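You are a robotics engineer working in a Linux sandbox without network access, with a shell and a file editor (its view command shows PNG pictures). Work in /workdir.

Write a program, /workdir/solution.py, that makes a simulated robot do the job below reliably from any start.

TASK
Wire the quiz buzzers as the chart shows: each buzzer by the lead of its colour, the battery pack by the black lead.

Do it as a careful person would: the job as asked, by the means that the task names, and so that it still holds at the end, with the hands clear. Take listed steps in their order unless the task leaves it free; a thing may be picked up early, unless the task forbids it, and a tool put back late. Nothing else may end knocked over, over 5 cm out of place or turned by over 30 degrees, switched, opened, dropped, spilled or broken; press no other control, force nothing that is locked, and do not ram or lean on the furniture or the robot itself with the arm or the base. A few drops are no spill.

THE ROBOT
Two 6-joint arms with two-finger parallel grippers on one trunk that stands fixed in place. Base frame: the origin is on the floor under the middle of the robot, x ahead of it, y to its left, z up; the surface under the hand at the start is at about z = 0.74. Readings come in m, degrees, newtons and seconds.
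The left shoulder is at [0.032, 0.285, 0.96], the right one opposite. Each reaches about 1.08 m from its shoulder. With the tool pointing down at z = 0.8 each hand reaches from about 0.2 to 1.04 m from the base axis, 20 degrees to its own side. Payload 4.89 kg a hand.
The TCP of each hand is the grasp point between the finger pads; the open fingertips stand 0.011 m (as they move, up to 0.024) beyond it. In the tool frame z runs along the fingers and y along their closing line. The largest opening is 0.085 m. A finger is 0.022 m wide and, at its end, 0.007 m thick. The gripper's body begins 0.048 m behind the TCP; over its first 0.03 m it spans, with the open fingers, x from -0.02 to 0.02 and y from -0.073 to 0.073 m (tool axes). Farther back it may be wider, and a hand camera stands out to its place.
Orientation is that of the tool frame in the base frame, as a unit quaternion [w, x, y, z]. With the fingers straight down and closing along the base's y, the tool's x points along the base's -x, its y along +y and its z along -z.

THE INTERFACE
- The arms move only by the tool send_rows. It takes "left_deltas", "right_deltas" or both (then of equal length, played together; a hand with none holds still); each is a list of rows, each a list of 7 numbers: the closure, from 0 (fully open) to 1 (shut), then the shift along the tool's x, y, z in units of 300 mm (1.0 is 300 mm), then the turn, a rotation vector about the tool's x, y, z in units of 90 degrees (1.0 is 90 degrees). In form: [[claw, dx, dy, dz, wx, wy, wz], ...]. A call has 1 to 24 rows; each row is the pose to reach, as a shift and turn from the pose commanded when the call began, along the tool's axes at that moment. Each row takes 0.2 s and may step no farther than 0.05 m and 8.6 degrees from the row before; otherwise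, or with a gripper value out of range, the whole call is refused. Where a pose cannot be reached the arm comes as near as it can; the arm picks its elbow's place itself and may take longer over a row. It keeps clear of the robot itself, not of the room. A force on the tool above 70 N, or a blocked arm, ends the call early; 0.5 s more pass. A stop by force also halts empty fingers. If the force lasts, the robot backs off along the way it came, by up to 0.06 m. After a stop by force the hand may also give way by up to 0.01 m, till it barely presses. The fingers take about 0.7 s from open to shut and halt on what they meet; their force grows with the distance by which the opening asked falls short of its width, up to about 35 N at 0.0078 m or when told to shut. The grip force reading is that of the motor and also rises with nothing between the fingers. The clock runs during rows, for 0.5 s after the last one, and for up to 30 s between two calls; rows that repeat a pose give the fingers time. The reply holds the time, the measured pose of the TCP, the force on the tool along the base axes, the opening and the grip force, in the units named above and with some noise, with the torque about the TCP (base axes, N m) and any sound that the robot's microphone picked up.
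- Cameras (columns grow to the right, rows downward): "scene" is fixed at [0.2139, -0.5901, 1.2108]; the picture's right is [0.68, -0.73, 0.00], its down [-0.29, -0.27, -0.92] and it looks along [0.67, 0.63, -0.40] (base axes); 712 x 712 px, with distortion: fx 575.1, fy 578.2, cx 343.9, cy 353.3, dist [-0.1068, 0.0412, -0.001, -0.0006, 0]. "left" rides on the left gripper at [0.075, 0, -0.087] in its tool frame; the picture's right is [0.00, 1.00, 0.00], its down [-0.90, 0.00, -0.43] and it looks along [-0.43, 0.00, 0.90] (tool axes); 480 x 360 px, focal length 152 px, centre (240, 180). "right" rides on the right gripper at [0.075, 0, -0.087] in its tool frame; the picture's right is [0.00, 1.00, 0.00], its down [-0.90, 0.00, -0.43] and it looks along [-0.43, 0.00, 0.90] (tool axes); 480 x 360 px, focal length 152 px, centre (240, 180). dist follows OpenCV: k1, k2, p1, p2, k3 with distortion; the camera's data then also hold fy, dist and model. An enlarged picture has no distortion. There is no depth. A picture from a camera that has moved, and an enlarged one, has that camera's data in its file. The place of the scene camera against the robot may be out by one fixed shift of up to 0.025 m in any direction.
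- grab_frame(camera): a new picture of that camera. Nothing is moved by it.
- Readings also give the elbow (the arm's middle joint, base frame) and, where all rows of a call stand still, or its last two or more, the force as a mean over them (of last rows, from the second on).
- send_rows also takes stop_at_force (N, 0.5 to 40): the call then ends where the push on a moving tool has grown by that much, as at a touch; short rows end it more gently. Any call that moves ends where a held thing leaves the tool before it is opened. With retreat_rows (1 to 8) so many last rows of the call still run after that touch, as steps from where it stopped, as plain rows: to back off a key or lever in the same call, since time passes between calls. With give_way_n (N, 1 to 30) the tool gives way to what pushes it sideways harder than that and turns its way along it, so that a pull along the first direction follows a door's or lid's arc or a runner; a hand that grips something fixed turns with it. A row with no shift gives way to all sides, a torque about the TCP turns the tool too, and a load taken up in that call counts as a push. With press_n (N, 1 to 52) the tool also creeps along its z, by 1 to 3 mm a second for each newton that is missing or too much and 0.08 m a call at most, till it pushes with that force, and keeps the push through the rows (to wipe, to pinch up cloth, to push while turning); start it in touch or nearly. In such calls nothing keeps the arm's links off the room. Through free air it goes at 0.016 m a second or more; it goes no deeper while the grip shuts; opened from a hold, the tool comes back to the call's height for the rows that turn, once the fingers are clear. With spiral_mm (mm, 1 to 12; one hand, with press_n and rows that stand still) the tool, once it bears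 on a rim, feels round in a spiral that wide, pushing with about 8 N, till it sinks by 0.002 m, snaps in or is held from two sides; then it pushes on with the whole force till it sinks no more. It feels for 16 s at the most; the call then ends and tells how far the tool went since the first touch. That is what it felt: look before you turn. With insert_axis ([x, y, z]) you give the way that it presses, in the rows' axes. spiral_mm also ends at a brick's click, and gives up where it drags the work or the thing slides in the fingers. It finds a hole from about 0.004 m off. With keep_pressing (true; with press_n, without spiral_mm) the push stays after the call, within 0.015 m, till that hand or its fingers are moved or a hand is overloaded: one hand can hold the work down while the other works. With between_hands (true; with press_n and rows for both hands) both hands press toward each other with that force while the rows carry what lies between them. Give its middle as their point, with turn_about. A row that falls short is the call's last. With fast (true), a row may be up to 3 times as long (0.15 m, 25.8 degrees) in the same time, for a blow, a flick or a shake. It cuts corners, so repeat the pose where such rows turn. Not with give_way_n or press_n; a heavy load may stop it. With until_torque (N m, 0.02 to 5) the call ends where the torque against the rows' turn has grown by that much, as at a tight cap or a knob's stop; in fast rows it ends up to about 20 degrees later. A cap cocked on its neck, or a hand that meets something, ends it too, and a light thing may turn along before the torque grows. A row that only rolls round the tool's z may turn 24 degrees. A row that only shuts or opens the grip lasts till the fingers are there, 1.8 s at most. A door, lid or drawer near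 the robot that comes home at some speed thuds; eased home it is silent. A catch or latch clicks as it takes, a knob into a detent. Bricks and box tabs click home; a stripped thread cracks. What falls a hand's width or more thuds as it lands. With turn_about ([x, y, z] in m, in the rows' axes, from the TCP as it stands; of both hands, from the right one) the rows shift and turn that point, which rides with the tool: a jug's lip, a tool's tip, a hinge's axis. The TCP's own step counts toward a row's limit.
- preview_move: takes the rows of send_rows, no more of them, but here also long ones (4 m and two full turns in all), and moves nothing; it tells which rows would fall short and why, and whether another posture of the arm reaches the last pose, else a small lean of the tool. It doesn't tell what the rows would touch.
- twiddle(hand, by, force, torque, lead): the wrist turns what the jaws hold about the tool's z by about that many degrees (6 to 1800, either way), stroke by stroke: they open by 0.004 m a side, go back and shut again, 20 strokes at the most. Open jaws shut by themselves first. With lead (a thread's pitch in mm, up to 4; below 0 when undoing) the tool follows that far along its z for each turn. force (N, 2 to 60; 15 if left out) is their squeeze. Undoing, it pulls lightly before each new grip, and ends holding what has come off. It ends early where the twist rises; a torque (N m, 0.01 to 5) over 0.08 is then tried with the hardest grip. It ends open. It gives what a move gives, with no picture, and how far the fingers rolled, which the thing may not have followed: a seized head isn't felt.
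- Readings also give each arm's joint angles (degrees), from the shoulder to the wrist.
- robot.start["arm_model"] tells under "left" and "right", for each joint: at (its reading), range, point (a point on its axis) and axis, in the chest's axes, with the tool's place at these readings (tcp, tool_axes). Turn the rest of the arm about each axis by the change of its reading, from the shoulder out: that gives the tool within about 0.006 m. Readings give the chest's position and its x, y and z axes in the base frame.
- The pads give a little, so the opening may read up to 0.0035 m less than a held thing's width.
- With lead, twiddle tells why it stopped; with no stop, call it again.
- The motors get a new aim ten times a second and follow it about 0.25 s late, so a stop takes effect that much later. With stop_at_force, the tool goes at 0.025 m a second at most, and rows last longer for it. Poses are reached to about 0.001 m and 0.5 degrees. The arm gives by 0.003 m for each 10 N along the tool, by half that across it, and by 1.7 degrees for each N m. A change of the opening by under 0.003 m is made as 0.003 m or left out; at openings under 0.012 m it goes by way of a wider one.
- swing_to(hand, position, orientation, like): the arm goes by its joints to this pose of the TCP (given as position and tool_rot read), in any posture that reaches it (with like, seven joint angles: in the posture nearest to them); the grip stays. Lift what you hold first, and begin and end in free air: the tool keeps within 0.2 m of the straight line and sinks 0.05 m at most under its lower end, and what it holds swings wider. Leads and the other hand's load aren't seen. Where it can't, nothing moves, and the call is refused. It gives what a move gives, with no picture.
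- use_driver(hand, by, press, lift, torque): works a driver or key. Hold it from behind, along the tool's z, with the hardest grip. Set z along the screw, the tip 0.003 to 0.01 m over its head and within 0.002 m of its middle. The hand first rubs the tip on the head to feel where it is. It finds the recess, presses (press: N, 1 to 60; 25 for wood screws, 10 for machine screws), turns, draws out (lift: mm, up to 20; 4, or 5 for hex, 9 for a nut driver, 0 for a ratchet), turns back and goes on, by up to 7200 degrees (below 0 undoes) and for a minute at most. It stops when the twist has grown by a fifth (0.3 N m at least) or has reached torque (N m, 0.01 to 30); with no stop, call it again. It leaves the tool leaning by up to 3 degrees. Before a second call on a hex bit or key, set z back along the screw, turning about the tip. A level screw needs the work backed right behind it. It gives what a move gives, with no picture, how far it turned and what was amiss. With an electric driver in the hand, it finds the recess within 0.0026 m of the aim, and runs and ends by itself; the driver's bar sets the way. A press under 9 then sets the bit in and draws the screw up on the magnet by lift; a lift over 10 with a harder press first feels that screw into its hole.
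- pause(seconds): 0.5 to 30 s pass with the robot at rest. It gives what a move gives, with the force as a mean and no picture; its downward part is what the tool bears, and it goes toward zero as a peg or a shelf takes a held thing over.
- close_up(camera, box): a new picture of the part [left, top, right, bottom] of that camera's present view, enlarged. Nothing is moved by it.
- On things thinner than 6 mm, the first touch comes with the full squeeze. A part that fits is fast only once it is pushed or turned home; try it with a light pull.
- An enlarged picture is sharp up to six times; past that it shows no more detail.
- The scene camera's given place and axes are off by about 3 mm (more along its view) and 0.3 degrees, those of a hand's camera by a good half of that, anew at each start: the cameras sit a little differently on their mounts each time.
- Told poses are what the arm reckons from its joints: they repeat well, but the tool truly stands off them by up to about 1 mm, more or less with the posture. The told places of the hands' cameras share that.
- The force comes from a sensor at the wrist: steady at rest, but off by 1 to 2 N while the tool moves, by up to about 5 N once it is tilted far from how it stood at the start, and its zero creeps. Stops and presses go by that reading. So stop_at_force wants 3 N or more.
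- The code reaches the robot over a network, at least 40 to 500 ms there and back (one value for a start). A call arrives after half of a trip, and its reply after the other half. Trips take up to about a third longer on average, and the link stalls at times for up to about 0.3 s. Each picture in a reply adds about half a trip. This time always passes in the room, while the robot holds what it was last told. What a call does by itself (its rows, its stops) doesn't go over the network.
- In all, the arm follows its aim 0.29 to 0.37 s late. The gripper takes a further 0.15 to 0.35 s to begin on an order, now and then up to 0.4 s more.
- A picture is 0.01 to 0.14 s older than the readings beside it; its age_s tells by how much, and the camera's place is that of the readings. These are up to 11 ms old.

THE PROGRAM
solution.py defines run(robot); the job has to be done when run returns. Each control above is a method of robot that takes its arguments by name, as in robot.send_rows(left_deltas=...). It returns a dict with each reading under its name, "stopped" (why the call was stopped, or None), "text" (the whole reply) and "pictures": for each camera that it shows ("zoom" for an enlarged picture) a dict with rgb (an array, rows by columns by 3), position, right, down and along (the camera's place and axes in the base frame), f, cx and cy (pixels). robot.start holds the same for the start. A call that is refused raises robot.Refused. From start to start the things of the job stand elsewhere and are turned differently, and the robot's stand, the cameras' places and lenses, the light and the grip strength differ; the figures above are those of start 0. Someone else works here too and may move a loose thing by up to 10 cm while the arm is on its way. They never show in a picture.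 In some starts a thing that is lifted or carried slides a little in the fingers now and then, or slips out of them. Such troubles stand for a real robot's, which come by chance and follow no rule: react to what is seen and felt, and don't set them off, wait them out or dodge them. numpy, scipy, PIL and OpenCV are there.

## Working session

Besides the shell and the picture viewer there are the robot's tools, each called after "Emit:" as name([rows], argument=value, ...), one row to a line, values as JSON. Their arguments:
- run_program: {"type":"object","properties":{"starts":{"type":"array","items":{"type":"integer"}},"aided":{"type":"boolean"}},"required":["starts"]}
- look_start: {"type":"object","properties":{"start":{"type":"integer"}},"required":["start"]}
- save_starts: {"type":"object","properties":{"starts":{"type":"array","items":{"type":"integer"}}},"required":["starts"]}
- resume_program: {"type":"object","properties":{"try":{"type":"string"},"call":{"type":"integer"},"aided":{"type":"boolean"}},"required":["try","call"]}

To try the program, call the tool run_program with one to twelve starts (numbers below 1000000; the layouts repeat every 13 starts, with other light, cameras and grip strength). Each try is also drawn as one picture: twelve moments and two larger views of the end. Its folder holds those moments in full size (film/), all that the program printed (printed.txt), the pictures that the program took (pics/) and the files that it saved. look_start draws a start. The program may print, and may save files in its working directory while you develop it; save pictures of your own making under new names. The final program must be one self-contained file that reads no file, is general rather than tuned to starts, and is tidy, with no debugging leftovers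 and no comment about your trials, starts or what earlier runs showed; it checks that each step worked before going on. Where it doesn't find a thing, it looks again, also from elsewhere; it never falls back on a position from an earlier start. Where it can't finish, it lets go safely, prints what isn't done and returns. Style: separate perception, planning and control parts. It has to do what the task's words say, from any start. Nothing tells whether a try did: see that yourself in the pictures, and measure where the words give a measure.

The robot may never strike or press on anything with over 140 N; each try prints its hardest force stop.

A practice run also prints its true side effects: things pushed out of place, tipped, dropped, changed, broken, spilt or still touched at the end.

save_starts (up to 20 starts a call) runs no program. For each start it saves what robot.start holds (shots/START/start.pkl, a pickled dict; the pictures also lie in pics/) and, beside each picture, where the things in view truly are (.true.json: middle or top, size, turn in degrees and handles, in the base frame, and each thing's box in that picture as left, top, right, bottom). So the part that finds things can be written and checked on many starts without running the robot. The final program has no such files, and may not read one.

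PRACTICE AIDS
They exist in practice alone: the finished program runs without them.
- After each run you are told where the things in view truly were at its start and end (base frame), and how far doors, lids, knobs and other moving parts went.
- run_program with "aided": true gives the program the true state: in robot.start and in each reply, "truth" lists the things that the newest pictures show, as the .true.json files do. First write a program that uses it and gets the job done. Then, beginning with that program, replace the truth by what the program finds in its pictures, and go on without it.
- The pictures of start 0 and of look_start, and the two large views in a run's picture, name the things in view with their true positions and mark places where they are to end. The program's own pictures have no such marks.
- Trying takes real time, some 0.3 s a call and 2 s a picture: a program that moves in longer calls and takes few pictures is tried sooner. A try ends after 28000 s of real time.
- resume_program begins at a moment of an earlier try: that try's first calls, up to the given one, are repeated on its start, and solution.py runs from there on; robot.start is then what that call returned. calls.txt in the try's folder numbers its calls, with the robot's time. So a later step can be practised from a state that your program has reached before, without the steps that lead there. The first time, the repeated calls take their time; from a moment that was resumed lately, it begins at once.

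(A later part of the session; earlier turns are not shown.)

```bash
cd /workdir && cat src/d_planning.py src/e_control.py
```

```text
# ======================================================================================
# Planning
#
# A pose of the tool is an array: x, y, z, heading, pitch, roll. At heading 0 the camera is
# on the robot's side of the fingers; a pitch tips the fingers away from the camera.
# ======================================================================================

TRAVEL_Z = TABLE_Z + 0.135
FLIP = np.array([-1.0, 1.0, -1.0])


def tool_axes(pose):
    return turned(*pose[3:]) * FLIP


def pose_of(position, axes):
    heading, roll, pitch = Rotation.from_matrix(axes * FLIP).as_euler("ZXY", degrees=True)
    return np.r_[position, heading, -pitch, roll]


def shifted(pose, shift):
    return np.r_[pose[:3] + shift, pose[3:]]


def backed_off(pose, distance):
    return shifted(pose, -distance * tool_axes(pose)[:, 2])


def at_travel_height(pose):
    return np.r_[pose[:2], max(pose[2], TRAVEL_Z), pose[3:]]


def in_tool(plug, pose):
    axes = tool_axes(pose)
    return replace(plug, centre=(plug.centre - pose[:3]) @ axes, axes=axes.T @ plug.axes)


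def in_room(held, pose):
    axes = tool_axes(pose)
    return replace(held, centre=pose[:3] + axes @ held.centre, axes=axes @ held.axes)


def placing(held, centre, heading, lean=0.0):
    """The tool's pose that brings a held plug here, its pin level, rolled about it by the lean."""
    axes = turned(heading, roll=lean) @ held.axes.T
    return pose_of(centre - axes @ held.centre, axes)


def swung_about(pose, pivot, heading, pitch, yaw):
    """The pose turned about a pivot, up and to the left as seen along the heading."""
    turn = turned(heading + yaw, pitch) @ turned(heading).T
    return pose_of(pivot + turn @ (pose[:3] - pivot), turn @ tool_axes(pose))


def slid_in_height(plug, ahead, eye):
    """The plug raised or lowered by what makes it appear this much further ahead."""
    sight = plug.centre + ahead * plug.axes[:, 0] - eye
    return replace(plug, centre=plug.centre - ahead * sight[2] / (sight @ plug.axes[:, 0]) * UP)


# -- What an arm can reach --------------------------------------------------------------

class Arm:
    """The kinematics of one arm, from the robot's own description of it."""

    def __init__(self, model, chest_position, chest_axes):
        chest = np.array(chest_axes)
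        moving = [i for i, (low, high) in enumerate(model["range"]) if high > low]
        self.points = np.array(model["point"])[moving] @ chest + chest_position
        self.spindles = normalized(np.array(model["axis"])[moving] @ chest)
        self.rest = np.array(model["at"])[moving]
        self.limits = np.array(model["range"])[moving] + np.outer([3, 3, 14, 3, 3, 3], [1, -1])
        self.tcp = np.array(model["tcp"]) @ chest + chest_position
        self.axes = (np.array(model["tool_axes"]) @ chest).T

    def _forward(self, angles):
        turn, shift, pivots, spindles = np.eye(3), np.zeros(3), [], []
        for point, spindle, change in zip(self.points, self.spindles, angles - self.rest):
            pivots.append(turn @ point + shift)
            spindles.append(turn @ spindle)
            spin = cv2.Rodrigues(spindles[-1] * np.radians(change))[0]
            turn, shift = spin @ turn, spin @ (shift - pivots[-1]) + pivots[-1]
        return turn @ self.tcp + shift, turn @ self.axes, np.array(pivots), np.array(spindles)

    def _solve(self, pose):
        """Whether the pose is in reach, and the tool's heading there with the wrist unturned."""
        goal, angles = tool_axes(pose), np.append(self.rest[:-1], 0.0)
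        for _ in range(25):
            tcp, axes, pivots, spindles = self._forward(angles)
            error = np.r_[pose[:3] - tcp, 0.3 * np.cross(axes[:, 2], goal[:, 2])]
            if np.abs(error).max() < 1e-4:
                break
            tilts = spindles - np.outer(spindles @ axes[:, 2], axes[:, 2])
            slopes = np.hstack([np.cross(spindles, tcp - pivots), 0.3 * tilts])[:-1].T
            step = np.degrees(np.linalg.solve(slopes.T @ slopes + 1e-4 * np.eye(5), slopes.T @ error))
            angles[:-1] += step / max(1.0, np.abs(step).max() / 25)
            angles[:-1] = np.clip(angles[:-1], *self.limits[:-1].T)
        wrist = np.degrees(np.arctan2(np.cross(axes[:, 0], goal[:, 0]) @ spindles[-1],
                                      axes[:, 0] @ goal[:, 0]))
        reached = np.abs(error).max() < 5e-4 and self.limits[-1, 0] < wrist < self.limits[-1, 1]
        return reached, pose_of(tcp, axes)[3]

    def reaches(self, *poses):
        return all(self._solve(pose)[0] for pose in poses)

    def unwound(self, pose):
        """The pose with its heading counted the way round that the wrist has to turn."""
        neutral = self._solve(pose)[1]
        return np.r_[pose[:3], neutral + wrapped(pose[3] - neutral), pose[4:]]


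def viewpoint(arm, target, back, height, side=0.0):
    """A pose in reach whose camera sees the target from about this far back, up and aside."""
    for distance in back + np.arange(0.0, 0.4, 0.03):
        pitch = np.degrees(np.arctan2(distance, height)) - 3.0
        eye = target + [-distance, side, height]
        pose = at_travel_height(np.r_[eye - turned(0, pitch) * FLIP @ CAMERA_IN_TOOL, 0, pitch, 0])
        if arm.reaches(pose):
            return pose
    return None


# -- Grasps -----------------------------------------------------------------------------

def fingertip_depth(opening):
    """How far the fingertips stand beyond the TCP; they advance as they close."""
    return np.sqrt(0.0575 ** 2 - (opening / 2 - 0.0057) ** 2) - 0.033


@lru_cache(maxsize=None)
def gripper_points(opening):
    """Points on the outside of the gripper and its camera, in tool axes."""
    inner = opening / 2
    # Height above the fingertips, half width, and how far the finger stands out.
    profile = np.array([(0.000, 0.0110, inner + 0.0075), (0.033, 0.0110, inner + 0.0085),
                        (0.038, 0.0195, inner + 0.0200), (0.045, 0.0195, inner + 0.0310),
                        (0.056, 0.0195, inner + 0.0340), (0.090, 0.0195, 0.066),
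                        (0.102, 0.0375, 0.068), (0.140, 0.0375, 0.050)])
    points = []
    for height in np.union1d(profile[:, 0], np.arange(0, 0.11, 0.005)):
        half, outer = (np.interp(height, profile[:, 0], profile[:, k]) for k in (1, 2))
        rim = [(x, y) for x in (-half, half) for y in np.linspace(inner, outer, 4)] + [(0, outer)]
        points += [(x, side * y, fingertip_depth(opening) - height) for x, y in rim for side in (-1, 1)]
    camera = CAMERA_IN_TOOL + 0.021 * np.array(list(itertools.product((-1, 0, 1), repeat=3)))
    return np.vstack([points, camera])


def clearance(pose, opening, obstacles):
    points = pose[:3] + gripper_points(opening) @ tool_axes(pose).T
    return min((box.distance(points).min() for box in obstacles
                if box.distance(pose[:3]) < 0.16), default=1.0)


@dataclass
class Grasp:
    pose: np.ndarray
    opening: float
    held: Plug      # the plug as it will sit in the fingers, in tool axes


def grasp_styles():
    """Ways to take a plug, as (cost, pitch, offset, roll, twist, opening), the best first.

    Tipping the fingers towards the pin and holding the body behind its middle keeps the
    knuckles off the housing when the plug goes home.
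    """
    styles = itertools.product((10, 3, 18, -5, -15, -25, 26), (0.004, 0.0, 0.008, 0.011, -0.004),
                               (0, -7, 7, -14, 14, -22, 22), (0, -9, 9), (0.034, 0.028, 0.023))
    return sorted((abs(pitch - 10) / 16 + abs(offset - 0.004) / 0.007 + abs(roll) / 7
                   + abs(twist) / 6 + (0.034 - opening) / 0.012, pitch, offset, roll, twist, opening)
                  for pitch, offset, roll, twist, opening in styles
                  if opening > 0.025 or not twist)


def grasp_on(plug, pitch, offset, roll, twist, opening, above_table):
    """The grasp as deep as the table allows, or None if the pads would get too little of the plug."""
    axes = plug.axes @ turned(twist, pitch, roll) * FLIP
    depth = fingertip_depth(PLUG_BODY[1])
    position = plug.at(-offset) - (depth - 0.010) * axes[:, 2]
    lowest = min((position + gripper_points(width) @ axes.T)[:, 2].min()
                 for width in (opening, PLUG_BODY[1]))
    lift = max(TABLE_Z + above_table - lowest, 0.0) / -axes[2, 2]
    if lift > 0.0105:
        return None
    position = position - lift * axes[:, 2]
    centre = (plug.centre - position) @ axes * [1, 0, 1]
    return Grasp(pose_of(position, axes), opening,
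                 replace(plug, centre=centre, axes=(turned(0, pitch) * FLIP).T))


def landing_points(grasp):
    """The patches of table that the fingers come down on and sweep as they close."""
    along, out = np.meshgrid(np.linspace(-0.012, 0.012, 13),
                             np.linspace(PLUG_BODY[1] / 2, grasp.opening / 2 + 0.009, 10))
    local = np.vstack([np.dstack([along, side * out, np.full_like(out, 0.022)]) for side in (-1, 1)])
    points = grasp.pose[:3] + local @ tool_axes(grasp.pose).T
    points[..., 2] = TABLE_Z + 0.003
    return points


def approach(grasp):
    """The pose at travel height from which the fingers come down along their own axis."""
    rise = (TRAVEL_Z - grasp.pose[2]) / -tool_axes(grasp.pose)[2, 2]
    return at_travel_height(backed_off(grasp.pose, max(rise, 0.04)))


def home_pose(arm, held, socket, fixtures, margin=0.002):
    """A free pose in reach with the held plug home in the socket, or None."""
    for lean in (0, 12, -12, 24, -24):
        pose = placing(held, socket.seat(), socket.heading, lean)
        if clearance(pose, RELEASE_OPENING, fixtures) > margin and arm.reaches(pose):
            return pose
    return None


def choose_grasp(arm, plug, fixtures, loose, cords_at, socket=None):
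    """The best grasp of the plug that is free and in reach; with a socket, one that can plug it in."""
    best, best_cost, in_reach, plugs_in = None, np.inf, {}, {}
    for cost, *style in grasp_styles():
        pitch, offset, roll, twist, opening = style
        if cost >= best_cost:
            break
        if not in_reach.get((pitch, roll, twist), True) or not plugs_in.get((pitch, offset), True):
            continue
        grasp = grasp_on(plug, *style, above_table=0.002)
        if grasp is None or clearance(grasp.pose, opening, fixtures) < 0.002:
            continue
        covered = cords_at(landing_points(grasp)).mean()
        if covered > 0.02:
            grasp = grasp_on(plug, *style, above_table=0.0058)
            cost += 0.8 + 3 * covered
        if grasp is None or cost >= best_cost:
            continue
        room = min(clearance(backed_off(grasp.pose, back), opening, fixtures + loose)
                   for back in (0.0, 0.012, 0.025, 0.04, 0.06))
        cost += 2 * (1 - ramp(room, 0.002, 0.005))
        if room < 0.002 or cost >= best_cost:
            continue
        in_reach[pitch, roll, twist] = arm.reaches(grasp.pose, approach(grasp))
        plugs_in[pitch, offset] = (socket is None
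                                   or home_pose(arm, grasp.held, socket, fixtures) is not None)
        if in_reach[pitch, roll, twist] and plugs_in[pitch, offset]:
            best, best_cost = grasp, cost
    return best


def cord_grasp(arm, place, heading, obstacles):
    """A free pose in reach that pinches a cord on the table with the fingertips, or None."""
    height = TABLE_Z + fingertip_depth(0.004) + 0.0004
    for turn in (0, 180, 25, -25, 155, -155):
        pose = np.r_[place[:2], height, heading + turn, 0.0, 0.0]
        room = min(clearance(backed_off(pose, back), CORD_OPENING, obstacles)
                   for back in (0.0, 0.02, 0.04, 0.06))
        if room > 0.003 and arm.reaches(pose, at_travel_height(pose)):
            return pose
    return None


def resting_pose(arm, held, places, heading, fixtures):
    """A free pose in reach that lays the held plug down at one of the places, or None."""
    for turn, place in itertools.product((0, 45, -45, 90, -90, 135, -135), places):
        pose = placing(held, np.r_[place[:2], PLUG_REST_Z + 0.001], heading + turn)
        if clearance(pose, RELEASE_OPENING, fixtures) > 0.006 and arm.reaches(pose):
            return pose
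    return None


class Clearing:
    """The open patch of table before the unit, between the other housings and the table's edge."""

    def __init__(self, boxes):
        self.unit = boxes["unit"]
        fronts = [((box.socket().mouth - self.unit.centre) @ self.unit.axes)[0]
                  for box in boxes.values() if box is not self.unit]
        self.ahead = min(fronts, default=-0.2) - 0.07

    def at(self, ahead=0.0, left=0.0, height=TABLE_Z):
        return np.r_[(self.unit.centre + self.unit.axes @ [self.ahead + ahead, left, 0.0])[:2], height]

    def side_of(self, place):
        return np.sign((place - self.unit.centre) @ self.unit.axes[:, 1])

    def is_near(self, place):
        """Whether the place is on the part of the table where the leads can lie."""
        ahead, left, _ = (place - self.unit.centre) @ self.unit.axes
        return self.ahead - 0.065 < ahead < 0.2 and abs(left) < 0.62


def hanging_pose(arm, place):
    """A pose in reach, over the place if it can be, from which a whole lead hangs free."""
    for nearer, pitch in itertools.product(np.arange(0.0, 0.3, 0.04), (45, 60)):
        pose = np.r_[place[0] - nearer, place[1], TABLE_Z + HANGING_LENGTH + 0.08, 0.0, pitch, 0.0]
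        if arm.reaches(pose):
            return pose
    return None


def laying_way(clearing, side):
    """The points that lay a hanging lead down in a curve, its lower plug in the clearing.

    That plug comes to point to the given side, where its socket is.
    """
    return [clearing.at(ahead, -side * across, TABLE_Z + HANGING_LENGTH - lowered)
            for ahead, across, lowered in ((0.0, -0.04, -0.01), (0.01, 0.11, 0.17), (0.09, 0.06, 0.28))]


# -- Routes -----------------------------------------------------------------------------

ROUTE_MARGIN = 0.03


def room_in_plan(points, boxes):
    flat = np.column_stack([points, np.full(len(points), TABLE_Z + 0.01)])
    return np.min([box.distance(flat) for box in boxes], axis=0)


def route(start, goal, boxes):
    """The shortest way in plan that keeps a trailing cord beside the housings, not over them."""
    nodes = np.vstack([start[:2], goal[:2]] + [box.corners(ROUTE_MARGIN)[::2, :2] for box in boxes])
    nodes = nodes[(np.arange(len(nodes)) < 2) | (room_in_plan(nodes, boxes) > 0.9 * ROUTE_MARGIN)]
    costs = np.zeros((len(nodes), len(nodes)))
    for i, j in itertools.combinations(range(len(nodes)), 2):
        room = room_in_plan(np.linspace(nodes[i], nodes[j], 60), boxes)
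        crowded = 1 - ramp(room, 0.0, 0.8 * ROUTE_MARGIN)
        costs[i, j] = (np.linalg.norm(nodes[i] - nodes[j]) + 1e-6) * (1 + 20 * crowded.mean())
    _, before = dijkstra(costs, directed=False, indices=1, return_predecessors=True)
    way = [0]
    while way[-1] != 1:
        way.append(before[way[-1]])
    return list(nodes[way])


def pulled_tight(way, boxes):
    """The way without those corners that can be cut with no housing in between."""
    for i in range(1, len(way) - 1):
        cut_off = np.linspace(way[i], np.linspace(way[i - 1], way[i + 1], 40), 30).reshape(-1, 2)
        needed = min(0.8 * ROUTE_MARGIN, *room_in_plan([way[i - 1], way[i + 1]], boxes)) - 0.001
        if room_in_plan(cut_off, boxes).min() > needed:
            return pulled_tight(way[:i] + way[i + 1:], boxes)
    return way


def carrying_way(start, goal, boxes, anchor):
    """The points at the goal's height that a lead's end passes between start and goal.

    A lead that is already plugged in at its other end is led past that socket, so that it
    comes to lie on the short side of the housings.
    """
    stops = [start, goal]
    if anchor is not None:
        stops.insert(1, anchor.mouth - 0.11 * direction(anchor.heading))
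    way = [start[:2]] + [point for leg in zip(stops, stops[1:]) for point in route(*leg, boxes)[1:]]
    return [np.r_[point, goal[2]] for point in pulled_tight(way, boxes)[1:-1]]


# ======================================================================================
# Control
# ======================================================================================

FULL_OPENING = 0.0853
GUARD_FORCE = 6.0
PUSH_FORCE = 25.0


class Setback(Exception):
    """A step has not worked. The hand is made free, and the step is tried afresh."""


class OutOfGrasp(Setback):
    """No loose plug of a lead lies where the fingers can take it."""


def require(condition, problem):
    if not condition:
        raise Setback(problem)


class Hand:
    """One arm with its gripper and camera."""

    def __init__(self, robot, side):
        self.robot, self.side = robot, side
        self.reading = start = robot.start
        self.arm = Arm(start["arm_model"][side], start["chest position"], start["chest axes"])
        self.first_view, self.first_pose = View(start["pictures"][side]), self.pose
        self.table_colour = None
        self.closure = 0.0
        self.held = None            # the plug in the fingers, in tool axes
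        self.held_ahead = None      # how far ahead of that it appeared when it was taken
        self.squints = []           # how far to the left of the fingers' middle held plugs appeared

    @property
    def pose(self):
        w, x, y, z = self.reading[f"{self.side}_tool_rot"]
        return pose_of(self.reading[f"{self.side}_position"],
                       Rotation.from_quat([x, y, z, w]).as_matrix())

    @property
    def opening(self):
        return self.reading[f"{self.side}_grip_width"]

    @property
    def plug(self):
        return in_room(self.held, self.pose)

    @property
    def holds_plug(self):
        return self.closure == 1.0 and abs(self.opening - PLUG_BODY[1]) < 0.0025

    @property
    def holds_cord(self):
        return self.closure == 1.0 and 0.0015 < self.opening < 0.006

    @property
    def is_low(self):
        return self.pose[2] < TRAVEL_Z - 0.008

    def off(self, pose):
        """How far the tool is from the pose; a degree counts as two millimetres."""
        turn = Rotation.from_matrix(tool_axes(self.pose).T @ tool_axes(pose)).magnitude()
        return max(np.linalg.norm(self.pose[:3] - pose[:3]), 0.002 * np.degrees(turn))

    def send(self, poses, **options):
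        """Plays the poses as rows. Tells whether they all ran."""
        start, axes = self.pose, tool_axes(self.pose)
        rows = [[self.closure, *((pose[:3] - start[:3]) @ axes / 0.3).tolist(),
                 *(Rotation.from_matrix(axes.T @ tool_axes(pose)).as_rotvec() * 2 / np.pi).tolist()]
                for pose in poses]
        try:
            self.reading = self.robot.send_rows(**{f"{self.side}_deltas": rows}, **options)
        except self.robot.Refused:
            return False
        return not self.reading["stopped"]

    def follow(self, points, goal, step, **options):
        """Passes the points, a step to a row, and turns evenly on the way to the goal."""
        start, goal = self.arm.unwound(self.pose), self.arm.unwound(goal)
        points = np.vstack([start[:3], *points, goal[:3]])
        covered = np.cumsum(np.linalg.norm(np.diff(points, axis=0), axis=1) + 1e-6)
        path = [start]
        for point, share in zip(points[1:], covered / covered[-1]):
            corner = np.r_[point, start[3:] + (goal[3:] - start[3:]) * share]
            change = corner - path[-1]
            count = max(np.linalg.norm(change[:3]) / step, np.abs(change[3:]).sum() / 6.5)
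            path.extend(np.linspace(path[-1], corner, int(count) + 2)[1:])
        parts = (path[first:first + 22] for first in range(1, len(path), 22))
        return all(self.send(part + part[-1:] * 2, **options) for part in parts)

    def move(self, goal, via=(), guard=None, step=0.04, within=0.006):
        """Goes to the goal through the via points. Tells whether it got there.

        With a guard it goes slowly and stops at that force; among the things it always has one.
        """
        guard = guard or (GUARD_FORCE if self.is_low else None)
        options = {"step": 0.025, "stop_at_force": guard} if guard else {"step": step}
        if not self.follow(via, goal, **options):
            return False
        if self.off(goal) > within and not self.follow([], goal, **options):
            return False
        return self.off(goal) < 0.008

    def aim_fingers(self, opening):
        """Sets the opening that the next rows ask for."""
        self.closure = float(np.clip(1 - opening / FULL_OPENING, 0, 1))

    def grip(self, opening):
        self.aim_fingers(opening)
        self.send([self.pose] * 3)

    def press(self, along, force, poses, **options):
        """Pushes the tool along a direction of the room. Tells whether something snapped home."""
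        axis = (along @ tool_axes(self.pose)).tolist()
        self.send(poses, press_n=force, insert_axis=axis, **options)
        return any(line.startswith("heard") and ("snap" in line or "click" in line)
                   for line in self.reading["text"].splitlines())

    def look(self, target, zoom):
        """An enlarged picture around the target."""
        if self.table_colour is None:
            whole = self.robot.grab_frame(camera=self.side)["pictures"][self.side]
            self.table_colour = View(whole).table_colour
        local = (target - self.pose[:3]) @ tool_axes(self.pose)
        pixel = self.first_view.project(self.first_pose[:3] + tool_axes(self.first_pose) @ local)
        whole = np.array(self.first_view.shape[::-1])
        size = np.round(whole / zoom)
        corner = np.clip(np.round(pixel - size / 2), 0, whole - size)
        reply = self.robot.close_up(camera=self.side, box=[int(v) for v in (*corner, *(corner + size))])
        return View(reply["pictures"]["zoom"], self.table_colour)

    def look_at(self, target, zoom, back, height, side=0.0):
        """Goes to a viewpoint with open fingers and looks at the target."""
        pose = viewpoint(self.arm, target, back, height, side)
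        require(pose is not None, "no viewpoint is in reach")
        require(self.rise(), "the hand is caught")
        self.aim_fingers(FULL_OPENING)
        require(self.move(pose, within=0.008), "the way to a viewpoint is blocked")
        return self.look(target, zoom)

    def rise(self, along_fingers=False):
        """Draws the fingers out from among the things, up to travel height."""
        for _ in range(3):
            if not self.is_low:
                return True
            _, closing, fingers = tool_axes(self.pose).T
            way = -fingers if along_fingers else normalized(UP - closing[2] * closing)
            clear = shifted(self.pose, min(0.05, TRAVEL_Z - self.pose[2]) * way)
            self.move(at_travel_height(clear), via=[clear[:3]], guard=1.5 * GUARD_FORCE)
            if self.closure == 1.0:
                break
            along_fingers = not along_fingers
        return not self.is_low

    def let_go(self, along_fingers=True):
        self.grip(RELEASE_OPENING)
        self.held = None
        self.rise(along_fingers)

    def park(self):
        place = np.array([0.40, 0.47 if self.side == "left" else -0.47, 1.08, 0, 0, 0])
        if self.off(place) > 0.02 and self.rise():
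            self.aim_fingers(FULL_OPENING)
            self.move(place, within=0.02)
```

```bash
cd /workdir && cat src/f_job.py; cat dev/shim.py; cat dev/build.sh
```

```text
# -- The job ----------------------------------------------------------------------------

SEARCH_SPOTS = [np.array([x, y, TABLE_Z]) for x in (0.82, 0.62, 0.98) for y in (0.05, 0.33, -0.23)]
STAND_OFF = 0.016       # from a pin's tip to the socket while the two are lined up
ATTEMPTS = 6
ROUNDS = 3


class Wiring:
    """Surveys the table, then connects lead after lead and checks the result."""

    def __init__(self, robot):
        self.hands = {side: Hand(robot, side) for side in ("left", "right")}
        self.boxes = {}
        self.clearing = None
        self.last_seen = {}     # lead colour -> where its loose plugs were
        self.plugged = {}       # socket name -> the plug in it

    @property
    def fixtures(self):
        return ([part for box in self.boxes.values() for part in box.parts()]
                + [box for plug in self.plugged.values() for box in (plug.box(), plug.cord_box())])

    def lookalikes(self, colour):
        return lookalikes(colour, self.boxes, self.plugged.values())

    def use(self, side):
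        """The hand of this side, with the other one out of its way."""
        for hand in self.hands.values():
            if hand.side != side:
                hand.park()
        return self.hands[side]

    def hand_near(self, place):
        return self.use("left" if place[1] > 0.0 else "right")

    def overview(self, spot):
        return self.hand_near(spot).look_at(spot, zoom=1.25, back=0.04, height=0.36)

    def two_views(self, place, zoom, height):
        hand = self.hand_near(place)
        return [hand.look_at(place, zoom, 0.03, height, side) for side in (-0.04, 0.04)]

    # -- Survey

    def survey(self):
        """Finds the housings, and notes where the leads lie."""
        for spot in SEARCH_SPOTS:
            if len(self.boxes) == len(BOX_SIZES):
                break
            with suppress(Setback):
                view = self.overview(spot)
                guesses = [guess for name in BOX_SIZES for _, guess in spot_boxes(view, name)[:1]]
                for guess in sorted(guesses, key=lambda box: -box.centre[1]):
                    taken = any(box.distance(guess.centre) < 0.02 for box in self.boxes.values())
                    if guess.name not in self.boxes and not taken:
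                        self.measure_box(guess)
                for colour in LEADS:
                    self.loose_plugs(view, colour, spot)
        self.boxes = squared_up(self.boxes)

    def measure_box(self, guess):
        hand = self.hand_near(guess.centre)
        zoom = 2.0 if guess.name == "unit" else 3.5
        views = [hand.look_at(guess.centre, zoom, back, height)
                 for back, height in ((0.11, 0.27), (0.22, 0.19))]
        box = fit_box(views, guess)
        labels = UNIT_SOCKETS if guess.name == "unit" else [None]
        if box is not None and any(find_socket(views[1], box.socket(label), 0.005) for label in labels):
            self.boxes[box.name] = box

    def read_chart(self):
        """The unit's socket for each buzzer, as far as the chart behind the unit can be read."""
        numbers = {}
        middle = self.boxes["unit"].centre + [0.29, 0.0, 0.16]
        for side, back, zoom in (("left", 0.40, 3.5), ("right", 0.42, 3.5), ("left", 0.55, 4.0)):
            hand = self.use(side)
            for shift in ([0, 0, 0], [0, -0.14, 0], [0, 0.14, 0], [0, -0.3, 0], [0, 0.3, 0]):
                with suppress(Setback):
                    view = (hand.look(middle + shift, zoom) if any(shift)
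                            else hand.look_at(middle, zoom, back, height=0.13))
                    numbers.update(read_chart(view))
                if sorted(numbers.values()) == [1, 2, 3, 4]:
                    return numbers
        return completed(numbers)

    def links(self):
        """The two sockets of each lead, the unit's first. Leads that lie in others' way come first."""
        chart = {**self.read_chart(), "black": "DC"}
        ends = {colour: self.boxes.get("battery" if colour == "black" else colour) for colour in chart}
        unit = self.boxes["unit"]

        def remoteness(colour):
            lead = self.last_seen.get(colour, ends[colour].centre)
            return abs(ends[colour].centre - unit.centre)[1] + abs(lead - unit.centre)[1]

        found = sorted((colour for colour in chart if ends[colour] is not None), key=remoteness)
        return {colour: (unit.socket(chart[colour]), ends[colour].socket()) for colour in found}

    # -- Finding and taking a plug

    def loose_plugs(self, view, colour, spot):
        plugs = [plug for _, plug in spot_plugs(view, colour, self.lookalikes(colour), spot, (0.2, 0.42))
                 if self.clearing is None or self.clearing.is_near(plug.centre)]
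        if plugs:
            self.last_seen[colour] = plugs[0].centre
        return plugs[:3]

    def sightings(self, colour, socket):
        """Yields each loose plug of the colour with close views of it, looking wider and wider."""
        hint = self.last_seen.get(colour, socket.mouth)
        visited = []
        for spot in sorted(SEARCH_SPOTS, key=lambda spot: np.linalg.norm((spot - hint) * [1.5, 1, 0])):
            guesses = self.loose_plugs(self.overview(spot), colour, spot)
            for guess in sorted(guesses, key=lambda plug: np.linalg.norm(plug.centre - socket.mouth)):
                if any(np.linalg.norm(guess.centre - centre) < 0.015 for centre in visited):
                    continue
                views = self.two_views(guess.centre, 3.0, 0.22)
                plug = measure_plug(views, guess, self.lookalikes(colour))
                if plug is None or all(np.linalg.norm(plug.centre - centre) > 0.015 for centre in visited):
                    visited.append((plug or guess).centre)
                    if plug is not None:
                        yield plug, views

    def loose_near(self, place, view):
        """Boxes around the loose plugs that a view shows near the place."""
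        return [plug.box() for colour in LEADS for _, plug
                in spot_plugs(view, colour, self.lookalikes(colour), place, (0.075, 0.075))]

    def plan_grasp(self, plug, views, socket):
        """The hand and grasp to take the plug with, or None."""
        others = [box for box in self.loose_near(plug.centre, views[-1])
                  if box.name != plug.colour or np.linalg.norm(box.centre - plug.centre) > 0.014]
        for side in ("left", "right")[::1 if plug.centre[1] > 0.0 else -1]:
            grasp = choose_grasp(self.hands[side].arm, plug, self.fixtures, others,
                                 lambda points: cord_cover(views, plug, points), socket)
            if grasp is not None:
                return side, plug, grasp
        return None

    def fetch(self, colour, socket):
        """Takes a loose plug of the colour, if possible so that it can go straight into the socket."""
        expected = 2 - sum(plug.colour == colour for plug in self.plugged.values())
        seen = []
        for plug, views in itertools.islice(self.sightings(colour, socket), expected):
            plan = self.plan_grasp(plug, views, socket)
            if plan is not None:
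                return self.take(*plan)
            seen.append((plug, views))
        for plug, views in seen:
            plan = self.plan_grasp(plug, views, None)
            if plan is not None:
                return self.take(*plan)
        raise OutOfGrasp("its plug cannot be grasped" if seen else "its plug is not to be seen")

    def take(self, side, plug, grasp):
        hand = self.use(side)
        hand.aim_fingers(grasp.opening)
        require(hand.move(approach(grasp)), "the way to the plug is blocked")
        require(hand.move(backed_off(grasp.pose, 0.035), guard=GUARD_FORCE), "the hand met something")
        require(colour_share(hand.look(plug.centre, 4.0), plug) > 0.4, "the plug has been moved")
        hand.move(grasp.pose, within=0.0008)
        require(hand.off(grasp.pose) < 0.003, "the fingers came down on something")
        hand.grip(0.0)
        require(hand.holds_plug, "the fingers did not close on the plug alone")
        hand.held = grasp.held
        offset = held_offset(hand.look(hand.plug.centre, 4.0), hand.plug)
        hand.held_ahead = 0.0 if offset is None else offset[0]
        require(hand.rise(along_fingers=True) and hand.holds_plug, "the plug did not come up")
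        return hand

    def draw_out(self, colour, anchor):
        """Takes the lead by its cord and draws its loose plug into the clearing."""
        plug = self.last_seen.get(colour, self.clearing.at())
        around = np.r_[plug[:2] + 0.05 * normalized(self.clearing.at(0.12) - plug)[:2], TABLE_Z]
        views = self.two_views(around, 1.8, 0.28)
        hand = self.hand_near(around)
        obstacles = self.fixtures + self.loose_near(plug, views[-1])
        stretches = sorted(spot_cord(views, colour, self.lookalikes(colour), around),
                           key=lambda stretch: np.linalg.norm(stretch[0] - plug))
        poses = (cord_grasp(hand.arm, place, heading, obstacles) for place, heading in stretches
                 if np.linalg.norm(place - plug) > 0.04)
        pose = next((pose for pose in poses if pose is not None), None)
        require(pose is not None, "neither its plug nor its cord can be grasped")
        hand.aim_fingers(CORD_OPENING)
        require(hand.move(at_travel_height(pose)), "the way to the cord is blocked")
        hand.move(pose, guard=GUARD_FORCE, within=0.0008)
        require(hand.off(pose) < 0.003, "the fingers came down on something")
        hand.grip(0.0)
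        require(hand.holds_cord, "the fingers did not close on the cord alone")
        trailing = min(np.linalg.norm(pose[:2] - plug[:2]) + 0.03, 0.16)
        above = np.r_[self.clearing.at(0.02, -0.05, pose[2] + trailing + 0.03), pose[3:]]
        if hand.rise() and self.carry(hand, above, anchor):
            self.last_seen[colour] = self.clearing.at()
            end = self.clearing.at(0.02, trailing - 0.05, pose[2] + 0.012)
            hand.move(np.r_[end, pose[3:]], guard=GUARD_FORCE)
        hand.let_go()

    # -- Carrying

    def carry(self, hand, goal, anchor):
        """Brings what the hand holds to the goal, at travel height or above. Tells if it got there."""
        goal = at_travel_height(goal)
        via = carrying_way(hand.pose, goal, list(self.boxes.values()), anchor)
        return hand.move(goal, via, guard=GUARD_FORCE)

    def lift_over(self, hand, goal, other):
        """Lifts the whole lead by the held plug, and lays its other plug down in the clearing."""
        points = laying_way(self.clearing, self.clearing.side_of(other.mouth))
        up, over = hanging_pose(hand.arm, hand.pose), hanging_pose(hand.arm, points[0])
        require(up is not None and over is not None, "the lead cannot be lifted")
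        require(hand.move(np.r_[hand.pose[:2], TRAVEL_Z + 0.1, 0, 15, 0], guard=GUARD_FORCE)
                and hand.move(up, guard=GUARD_FORCE) and self.carry(hand, over, None),
                "the lead is caught")
        require(hand.holds_plug, "the plug slipped out of the fingers")
        self.last_seen[hand.held.colour] = self.clearing.at()
        require(hand.move(at_travel_height(goal), points, step=0.012), "the way down is blocked")

    def lead_round(self, hand, goal, anchor):
        """Carries a lead's second plug; if the cord catches, it is lifted off and led anew."""
        if not self.carry(hand, goal, anchor):
            above = anchor.mouth - 0.14 * direction(anchor.heading) + 0.36 * UP
            hand.move(np.r_[above, 0, 20, 0], guard=GUARD_FORCE)
            require(self.carry(hand, goal, None), "the lead is caught")

    # -- Plugging in

    def pose_before(self, hand, socket, distance):
        """The pose that holds the pin's tip this far in front of the socket."""
        require(hand.holds_plug, "the plug slipped out of the fingers")
        home = home_pose(hand.arm, hand.held, socket, self.fixtures, margin=0.0)
        require(home is not None, "the plug cannot be put in from this grasp")
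        return shifted(home, -(distance + PIN_LENGTH[hand.held.colour]) * direction(socket.heading))

    def line_up(self, hand, socket):
        """Looks at the held plug and the socket together. Returns the socket as the hand finds it."""
        require(hand.move(self.pose_before(hand, socket, STAND_OFF), guard=GUARD_FORCE),
                "the way down to the socket is blocked")
        view = hand.look((socket.mouth + hand.plug.centre) / 2, 3.5)
        offset = held_offset(view, hand.plug)
        if offset is not None and abs(offset[0] - hand.held_ahead) > 0.0025:
            hand.held = in_tool(slid_in_height(hand.plug, offset[0] - hand.held_ahead, view.eye), hand.pose)
        elif offset is not None and hand.held.colour != "black":
            hand.squints.append(offset[1])
        seen = find_socket(view, socket, 0.006, past_fingers=True)
        if seen is None:
            return socket
        left = direction(socket.heading + 90)
        aside = (seen.mouth - socket.mouth) @ left - np.median(hand.squints or [0.0])
        return replace(socket, mouth=socket.mouth + aside * left)

    def push_home(self, hand, socket):
        """Feels the pin into the socket and presses, rocking it if it jams. Tells whether it snapped."""
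        inward = direction(socket.heading)
        if hand.press(inward, PUSH_FORCE, [hand.pose] * 6, spiral_mm=4.0):
            return True
        if (hand.plug.tip - socket.mouth) @ inward < 0.003:
            return False
        for rock in ((0, 0), (3, 0), (-3, 2), (0, -4), (-3, 2), (6, 0)):
            poses = [swung_about(hand.pose, socket.mouth + 0.008 * inward, socket.heading, *angles)
                     for angles in np.outer(np.minimum(np.arange(1, 13) / 4, 1), rock)]
            if hand.press(inward, PUSH_FORCE, poses):
                return True
        return False

    def plug_in(self, hand, socket):
        colour, inward = hand.held.colour, direction(socket.heading)
        for height in (0.0, 0.005, -0.005):
            start = self.pose_before(hand, self.line_up(hand, socket), 0.006)
            hand.move(shifted(start, height * UP), within=0.0006)
            if self.push_home(hand, socket):
                self.plugged[socket.name] = Plug(colour, socket.seat(), turned(socket.heading))
                return hand.let_go(along_fingers=False)
            inside = (hand.plug.tip - socket.mouth) @ inward
            require(hand.move(shifted(hand.pose, -(inside + 0.012) * inward), guard=PUSH_FORCE),
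                    "the pin is stuck")
        raise Setback("the plug did not snap in")

    def lay_down(self, hand, socket, anchor, attempt):
        """Puts the held plug on the table, in the open if it can be brought there."""
        places = [self.clearing.at(0.10 if anchor is None else 0.01, left) for left in (0.0, 0.04, -0.04)]
        pose = resting_pose(hand.arm, hand.held, np.roll(places, -attempt, axis=0), socket.heading,
                            self.fixtures)
        if pose is None or not (hand.rise() and self.carry(hand, pose, anchor)):
            pose = shifted(hand.pose, (PLUG_REST_Z - hand.plug.centre[2]) * UP)
        hand.move(pose, guard=GUARD_FORCE)
        self.last_seen[hand.held.colour] = hand.pose[:3]
        hand.let_go()

    def free_hands(self, socket, anchor, attempt):
        for hand in self.hands.values():
            if hand.held is not None and hand.holds_plug:
                self.lay_down(hand, socket, anchor, attempt)
            elif hand.held is not None or hand.is_low:
                hand.let_go()

    def connect(self, colour, socket, other):
        """Puts a loose plug of the lead into the socket; the other socket is for its other plug."""
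        anchor = other if other.name in self.plugged else None
        problem, misses = None, 0
        for attempt in range(ATTEMPTS):
            try:
                if misses >= 2:
                    misses = 0
                    self.draw_out(colour, anchor)
                misses += 1
                hand = self.fetch(colour, socket)
                misses = 0
                goal = self.pose_before(hand, socket, STAND_OFF)
                if anchor is None:
                    self.lift_over(hand, goal, other)
                else:
                    self.lead_round(hand, goal, anchor)
                return self.plug_in(hand, socket)
            except Setback as setback:
                problem = setback
                misses += isinstance(setback, OutOfGrasp)
                self.free_hands(socket, anchor, attempt)
        raise Setback(problem)

    # -- The whole

    def inspect(self):
        """Looks at the plugs that were put in, and strikes off those that are not there."""
        unchecked = dict(self.plugged)
        while unchecked:
            first = next(iter(unchecked.values())).centre
            group = {name: plug for name, plug in unchecked.items()
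                     if np.abs(plug.centre - first)[:2].max() < 0.12}
            middle = np.mean([plug.centre for plug in group.values()], axis=0)
            with suppress(Setback):
                views = self.two_views(middle, 2.0, 0.24)
                for name, plug in group.items():
                    if min(colour_share(view, plug) for view in views) < 0.45:
                        del self.plugged[name]
            unchecked = {name: plug for name, plug in unchecked.items() if name not in group}

    def is_wired(self, sockets):
        return all(socket.name in self.plugged for socket in sockets)

    def wire(self, colour, sockets):
        for socket, other in (sockets, sockets[::-1]):
            if socket.name not in self.plugged:
                self.connect(colour, socket, other)

    def do(self):
        self.survey()
        links = {}
        if "unit" in self.boxes:
            self.clearing = Clearing(self.boxes)
            links = self.links()
        problems = {colour: "a housing or its place on the chart was not found"
                    for colour in LEADS if colour not in links}
        for _ in range(ROUNDS):
            for colour, sockets in links.items():
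                try:
                    self.wire(colour, sockets)
                except Setback as problem:
                    problems[colour] = problem
            self.inspect()
            if all(self.is_wired(sockets) for sockets in links.values()):
                break
        for hand in self.hands.values():
            hand.park()
        for colour in LEADS:
            if colour not in links or not self.is_wired(links[colour]):
                print(f"Not done: the {colour} lead, because {problems.get(colour, 'a plug came out')}.")


def run(robot):
    Wiring(robot).do()


# ---------------- dev shim (not in the final file) ----------------
import time as _time, pickle as _pickle, traceback as _tb, re as _re
np.set_printoptions(precision=4,suppress=True,linewidth=250)
_log=open('log.txt','w'); _state={'n':0,'t':0,'truth':None}
def LOG(*a):
    print(f"[{_state['n']} t{_state['t']:.0f}]",*a,file=_log,flush=True)
def _short(x):
    if isinstance(x,Plug): return f'{x.colour}{np.round(x.centre*1000,1)}h{x.heading:.1f}p{x.pitch:.1f}'
    if isinstance(x,Box): return f'{x.name}{np.round(x.centre*1000,1)}h{x.heading:.1f}'
    if isinstance(x,Socket): return f'{x.name}{np.round(x.mouth*1000,1)}'
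    if isinstance(x,Grasp): return f'G{np.round(x.pose[:3]*1000,1)}{np.round(x.pose[3:])}w{x.opening*1000:.0f}'
    if isinstance(x,(list,tuple)): return '('+', '.join(_short(y) for y in x)+')'
    if isinstance(x,(float,np.floating)): return f'{x:.2f}'
    if isinstance(x,np.ndarray): return str(np.round(x,4))
    if isinstance(x,(View,Hand,Wiring,Arm)): return '.'
    return str(x)[:160]
BUDGET=1700
class _Over(BaseException): pass
class _Robot:
    def __init__(s,r):
        s._r=r; s.Refused=r.Refused; s.start=dict(r.start)
        if 'arm_model' not in s.start: s.start['arm_model']=_pickle.load(open('/workdir/shots/0/start.pkl','rb'))['arm_model']
    def __getattr__(s,name):
        def call(**k):
            _state['n']+=1
            if _state['t']>BUDGET: raise _Over()
            r=getattr(s._r,name)(**k)
            _state['t']=r.get('time',_state['t'])
            if r.get('truth'): _state['truth']=r['truth']
            if name=='send_rows':
                h='left' if 'left_deltas' in k else 'right'
                o={a:b for a,b in k.items() if 'deltas' not in a and a!='insert_axis'}
                extra=[l for l in r['text'].splitlines() if not _re.match(r'(left|right|chest|time|stops so far)[_ :]',l)]
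                LOG('  rows',h[0],len(k[h+'_deltas']),o or '',r[h+'_position'],'F',r[h+'_force'],*(['T',r[h+'_torque']] if 'press_n' in k else []),'w',r[h+'_grip_width'],' | '.join(extra)[:420])
            elif name=='close_up':
                p=r['pictures']['zoom']; _pickle.dump(dict(p,truth=r.get('truth')),open(f"z{_state['n']:03d}.pkl",'wb')); LOG('  pic',f"z{_state['n']:03d}")
            elif name=='grab_frame':
                _pickle.dump(dict(r['pictures'][k['camera']]),open(f"g{_state['n']:03d}_{k['camera']}.pkl",'wb'))
            return r
        return call
def _trace(owner,name,args=None):
    f=owner[name] if isinstance(owner,dict) else getattr(owner,name)
    def g(*a,**k):
        t=_time.process_time()
        if args: LOG(name.upper(),_short([a[i] for i in args]))
        r=f(*a,**k); dt=_time.process_time()-t
        if not args: LOG(name,'->',_short(r),f'cpu{dt:.1f}' if dt>1 else '')
        return r
    if isinstance(owner,dict): owner[name]=g
    else: setattr(owner,name,g)
for _n in ('fit_box','find_socket','read_chart','measure_plug','held_offset','slid_in_height','choose_grasp','resting_pose','colour_share'): _trace(globals(),_n)
for _n in ('loose_plugs','push_home'): _trace(Wiring,_n)
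_trace(Wiring,'connect',(1,2)); _trace(Wiring,'lay_down',(2,)); _trace(Wiring,'draw_out',(1,)); _trace(Wiring,'inspect',(0,)); _trace(Wiring,'take',(1,2,3))
_init=Setback.__init__
def _si(s,*a): LOG('SETBACK',*a); _init(s,*a)
Setback.__init__=_si
_run=run
def run(robot):
    try: (globals().get('dev_run') or _run)(_Robot(robot))
    except _Over: LOG('OVER BUDGET'); print('over budget')
    except Exception: LOG('CRASH',_tb.format_exc()); raise
    LOG('END')
#!/bin/sh
# dev/build.sh [final | extra.py]
cd /workdir
if [ "$1" = final ]; then cat src/*.py > solution.py; else cat src/*.py dev/shim.py $1 > solution.py; fi
python3 -c "import ast;ast.parse(open('solution.py').read())" && wc -l solution.py
```

```bash
cd /workdir; cat dev/sm dev/lg dev/ins.py dev/ev.py dev/ed.py dev/lib.py; ls runs | tail -20
```

```text
#!/bin/sh
# compact event summary of a run
grep -E "CONNECT|SETBACK|DRAW_OUT|INSPECT|push_home|CRASH|pop|thud|OVER|above 70|blocked" runs/$1/log.txt | sed -E "s/^\[([0-9]+) t([0-9]+)\] */\1 /; s/CONNECT \((\w+), (unit socket )?(\w+)\[.*/\n\1>\3:/; s/SETBACK (the |its )?//; s/push_home -> /push=/; s/ cpu.*//; s/rows.*heard: (\w+).*/\U\1/; s/rows.*(above 70|blocked).*/\U\1/" | tr '\n' '|' | sed -E 's/\|[0-9]* \|/\n/g; s/\|/ | /g; s/  +/ /g'; echo
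#!/bin/sh
awk -v a=$2 -v b=$3 '{n=substr($1,2)+0; if(n>=a&&n<=b) print}' runs/$1/log.txt | sed "s/{'stop_at_force': \([0-9]*\).0}/g\1/; s/the \(right\|left\) tool went since the first touch/went/; s/; the commanded pose.*//; s/stopped in row/stop/; s/the force on the tool changed by as much as was asked/FORCE/; s/it sank and bears again, or is held from two sides/sank/; s/ *|* *stops so far: [0-9]*, the hardest at [0-9]* N//; s/{press_n: 25.0}/P/; s/  rows//; s/'//g" | sed "s/{press_n: 25.0}/P/; s/{press_n: 25.0, spiral_mm: 4.0}/SP/; s/ t[0-9]*]/]/; s/ (\(left\|right\) hand)//" | grep -v ' pic z' | cut -c1-${4:-220}
import sys,re,glob; sys.path.insert(0,'/workdir/dev')
from lib import *
def parse(s):
    m=re.search(r'(\w+)\[(.*?)\]h(.*?)p([-\d.]+)',s)
    return (m.group(1),np.array(m.group(2).split(),float),float(m.group(3)),float(m.group(4))) if m else None
def true_plug(p,col,c):
    t=min([t for t in p['truth'] if t['name']==col+' plug'],key=lambda t:np.linalg.norm(np.array(t['centre'])*1000-c))
    return t
for D in sys.argv[1:]:
    lines=open(f'runs/{D}/log.txt').read().splitlines(); print('==',D)
    for k,l in enumerate(lines):
        if 'measure_held' not in l: continue
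        n=int(l[1:].split()[0]); m=parse(l); p=L(f'runs/{D}/z{n:03d}.pkl')
        rows=[x for x in lines[:k] if ' rows ' in x][-1]; tcp=np.array(eval(re.search(r'(\[[^\[]*\]) F',rows).group(1)))*1000
        lined='revised_hold' in lines[k+1]
        col=m[0] if m else parse([x for x in lines[:k] if 'TAKE' in x][-1])[0]
        t=true_plug(p,col,tcp); tilt=t['tilt']-90; hd=m[2] if m else 0
        tc=np.array(t['centre'])*1000-(10 if col!='black' else 0)*turned(hd,tilt)[:,0]
        e=np.round((m[1]-tc)@turned(hd),1) if m else None
        if not lined:
            tk=parse([x for x in lines[:k] if 'TAKE' in x][-1])
            print(f'{n} {col} grasp: 2view z{tk[1][2]:.0f} p{tk[3]:.0f} true z{tc[2]:.1f} p{tilt:.0f} dz_tcp {tc[2]-tcp[2]:.1f} | meas err {e} p{m[3] if m else 0:.0f}')
        else:
            h=parse(lines[k+1]); out=[]
            for x in lines[k+1:]:
                if 'push_home' in x or 'SETBACK' in x: break
                if 'press_n' in x:
                    w=re.search(r'first touch: (\[.*?\])',x); out.append((str([round(1000*v,1) for v in eval(w.group(1))]) if w else 'P')+('!' if 'snap' in x else ''))
            print(f'   {n} line: true z{tc[2]:.1f} p{tilt:.0f} dz_tcp {tc[2]-tcp[2]:.1f} | meas err {e} p{m[3] if m else 0:.0f} |',''.join(out))
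import sys,re,glob; sys.path.insert(0,'/workdir/dev')
from lib import *
# ev.py pattern out runs... : last picture before each matching line, with the rows before it
pat,out=sys.argv[1:3]; ims=[]
for D in sys.argv[3:]:
    lines=open(f'runs/{D}/log.txt').read().splitlines(); last=None
    for k,l in enumerate(lines):
        if re.search(pat,l):
            n=int(l[1:].split()[0]); pic=[x for x in lines[:k] if ' pic z' in x][-1].split()[-1]
            tk=[x for x in lines[:k] if 'TAKE' in x or 'DRAW_OUT' in x][-1]; rows=[x for x in lines[:k] if ' rows ' in x]
            r=rows[-2] if 'FORCE' in rows[-2].replace('force on the tool changed','FORCE') else rows[-1]
            print(D[4:],n,re.sub(r' +',' ',tk.split('] ',1)[1])[5:],'|',re.search(r'\[0\..*?w [\d.]+',r).group(0),'STOP' if 'stopped' in r else '')
            im=Image.fromarray(L(f'runs/{D}/{pic}.pkl')['rgb']).resize((320,240)); ImageDraw.Draw(im).text((2,2),f'{D[4:]} {n}',fill=(255,0,255)); ims.append(im)
sheet(ims,out,4)
def edit(p,*pairs):
    p='/workdir/src/'+p; s=open(p).read()
    for a,b in zip(pairs[::2],pairs[1::2]):
        assert s.count(a)==1,(s.count(a),a)
        s=s.replace(a,b)
    open(p,'w').write(s)
def between(p,a,b,new):
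    p='/workdir/src/'+p; s=open(p).read()
    i=s.index(a); j=s.index(b,i+1) if b else len(s)
    open(p,'w').write(s[:i]+new+s[j:])
import glob,sys,types
sys.path.insert(0,'/workdir/dev')
from geo import L,start_plugs
S=types.ModuleType('S'); sys.modules['S']=S
exec(compile(''.join(open(f).read() for f in sorted(glob.glob('/workdir/src/*.py'))),'/workdir/tmp/all.py','exec'),S.__dict__)
open('/workdir/tmp/all.py','w').write(''.join(open(f).read() for f in sorted(glob.glob('/workdir/src/*.py'))))
globals().update({k:v for k,v in S.__dict__.items() if not k.startswith('__')})
np.set_printoptions(precision=4,suppress=True,linewidth=200)
from PIL import Image, ImageDraw
def overlay(pic,pts,scale=2,col=(255,0,255),im=None):
    v=View(pic)
    if im is None: im=Image.fromarray(pic['rgb']).resize((int(480*scale),int(360*scale)),Image.BICUBIC)
    d=ImageDraw.Draw(im)
    for u,w in v.project(np.array(pts).reshape(-1,3)):
        d.point(((u+.5)*scale,(w+.5)*scale),fill=col); d.point(((u+.5)*scale+1,(w+.5)*scale),fill=col)
    return im
def sheet(ims,out,cols):
    w=max(i.width for i in ims);h=max(i.height for i in ims)
    M=Image.new('RGB',(w*cols,h*((len(ims)+cols-1)//cols)))
    for k,i in enumerate(ims): M.paste(i,((k%cols)*w,(k//cols)*h))
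    M.save(out)
def grey(m): return Image.fromarray(np.uint8(np.clip(m,0,1)*255)).convert('RGB')
006_start1
006_start10
006_start11
006_start12
006_start2
006_start3
006_start4
006_start5
006_start6
006_start7
006_start8
006_start9
007_start3
008_start3
009_start3
010_start13
010_start17
010_start18
010_start19
010_start3
```

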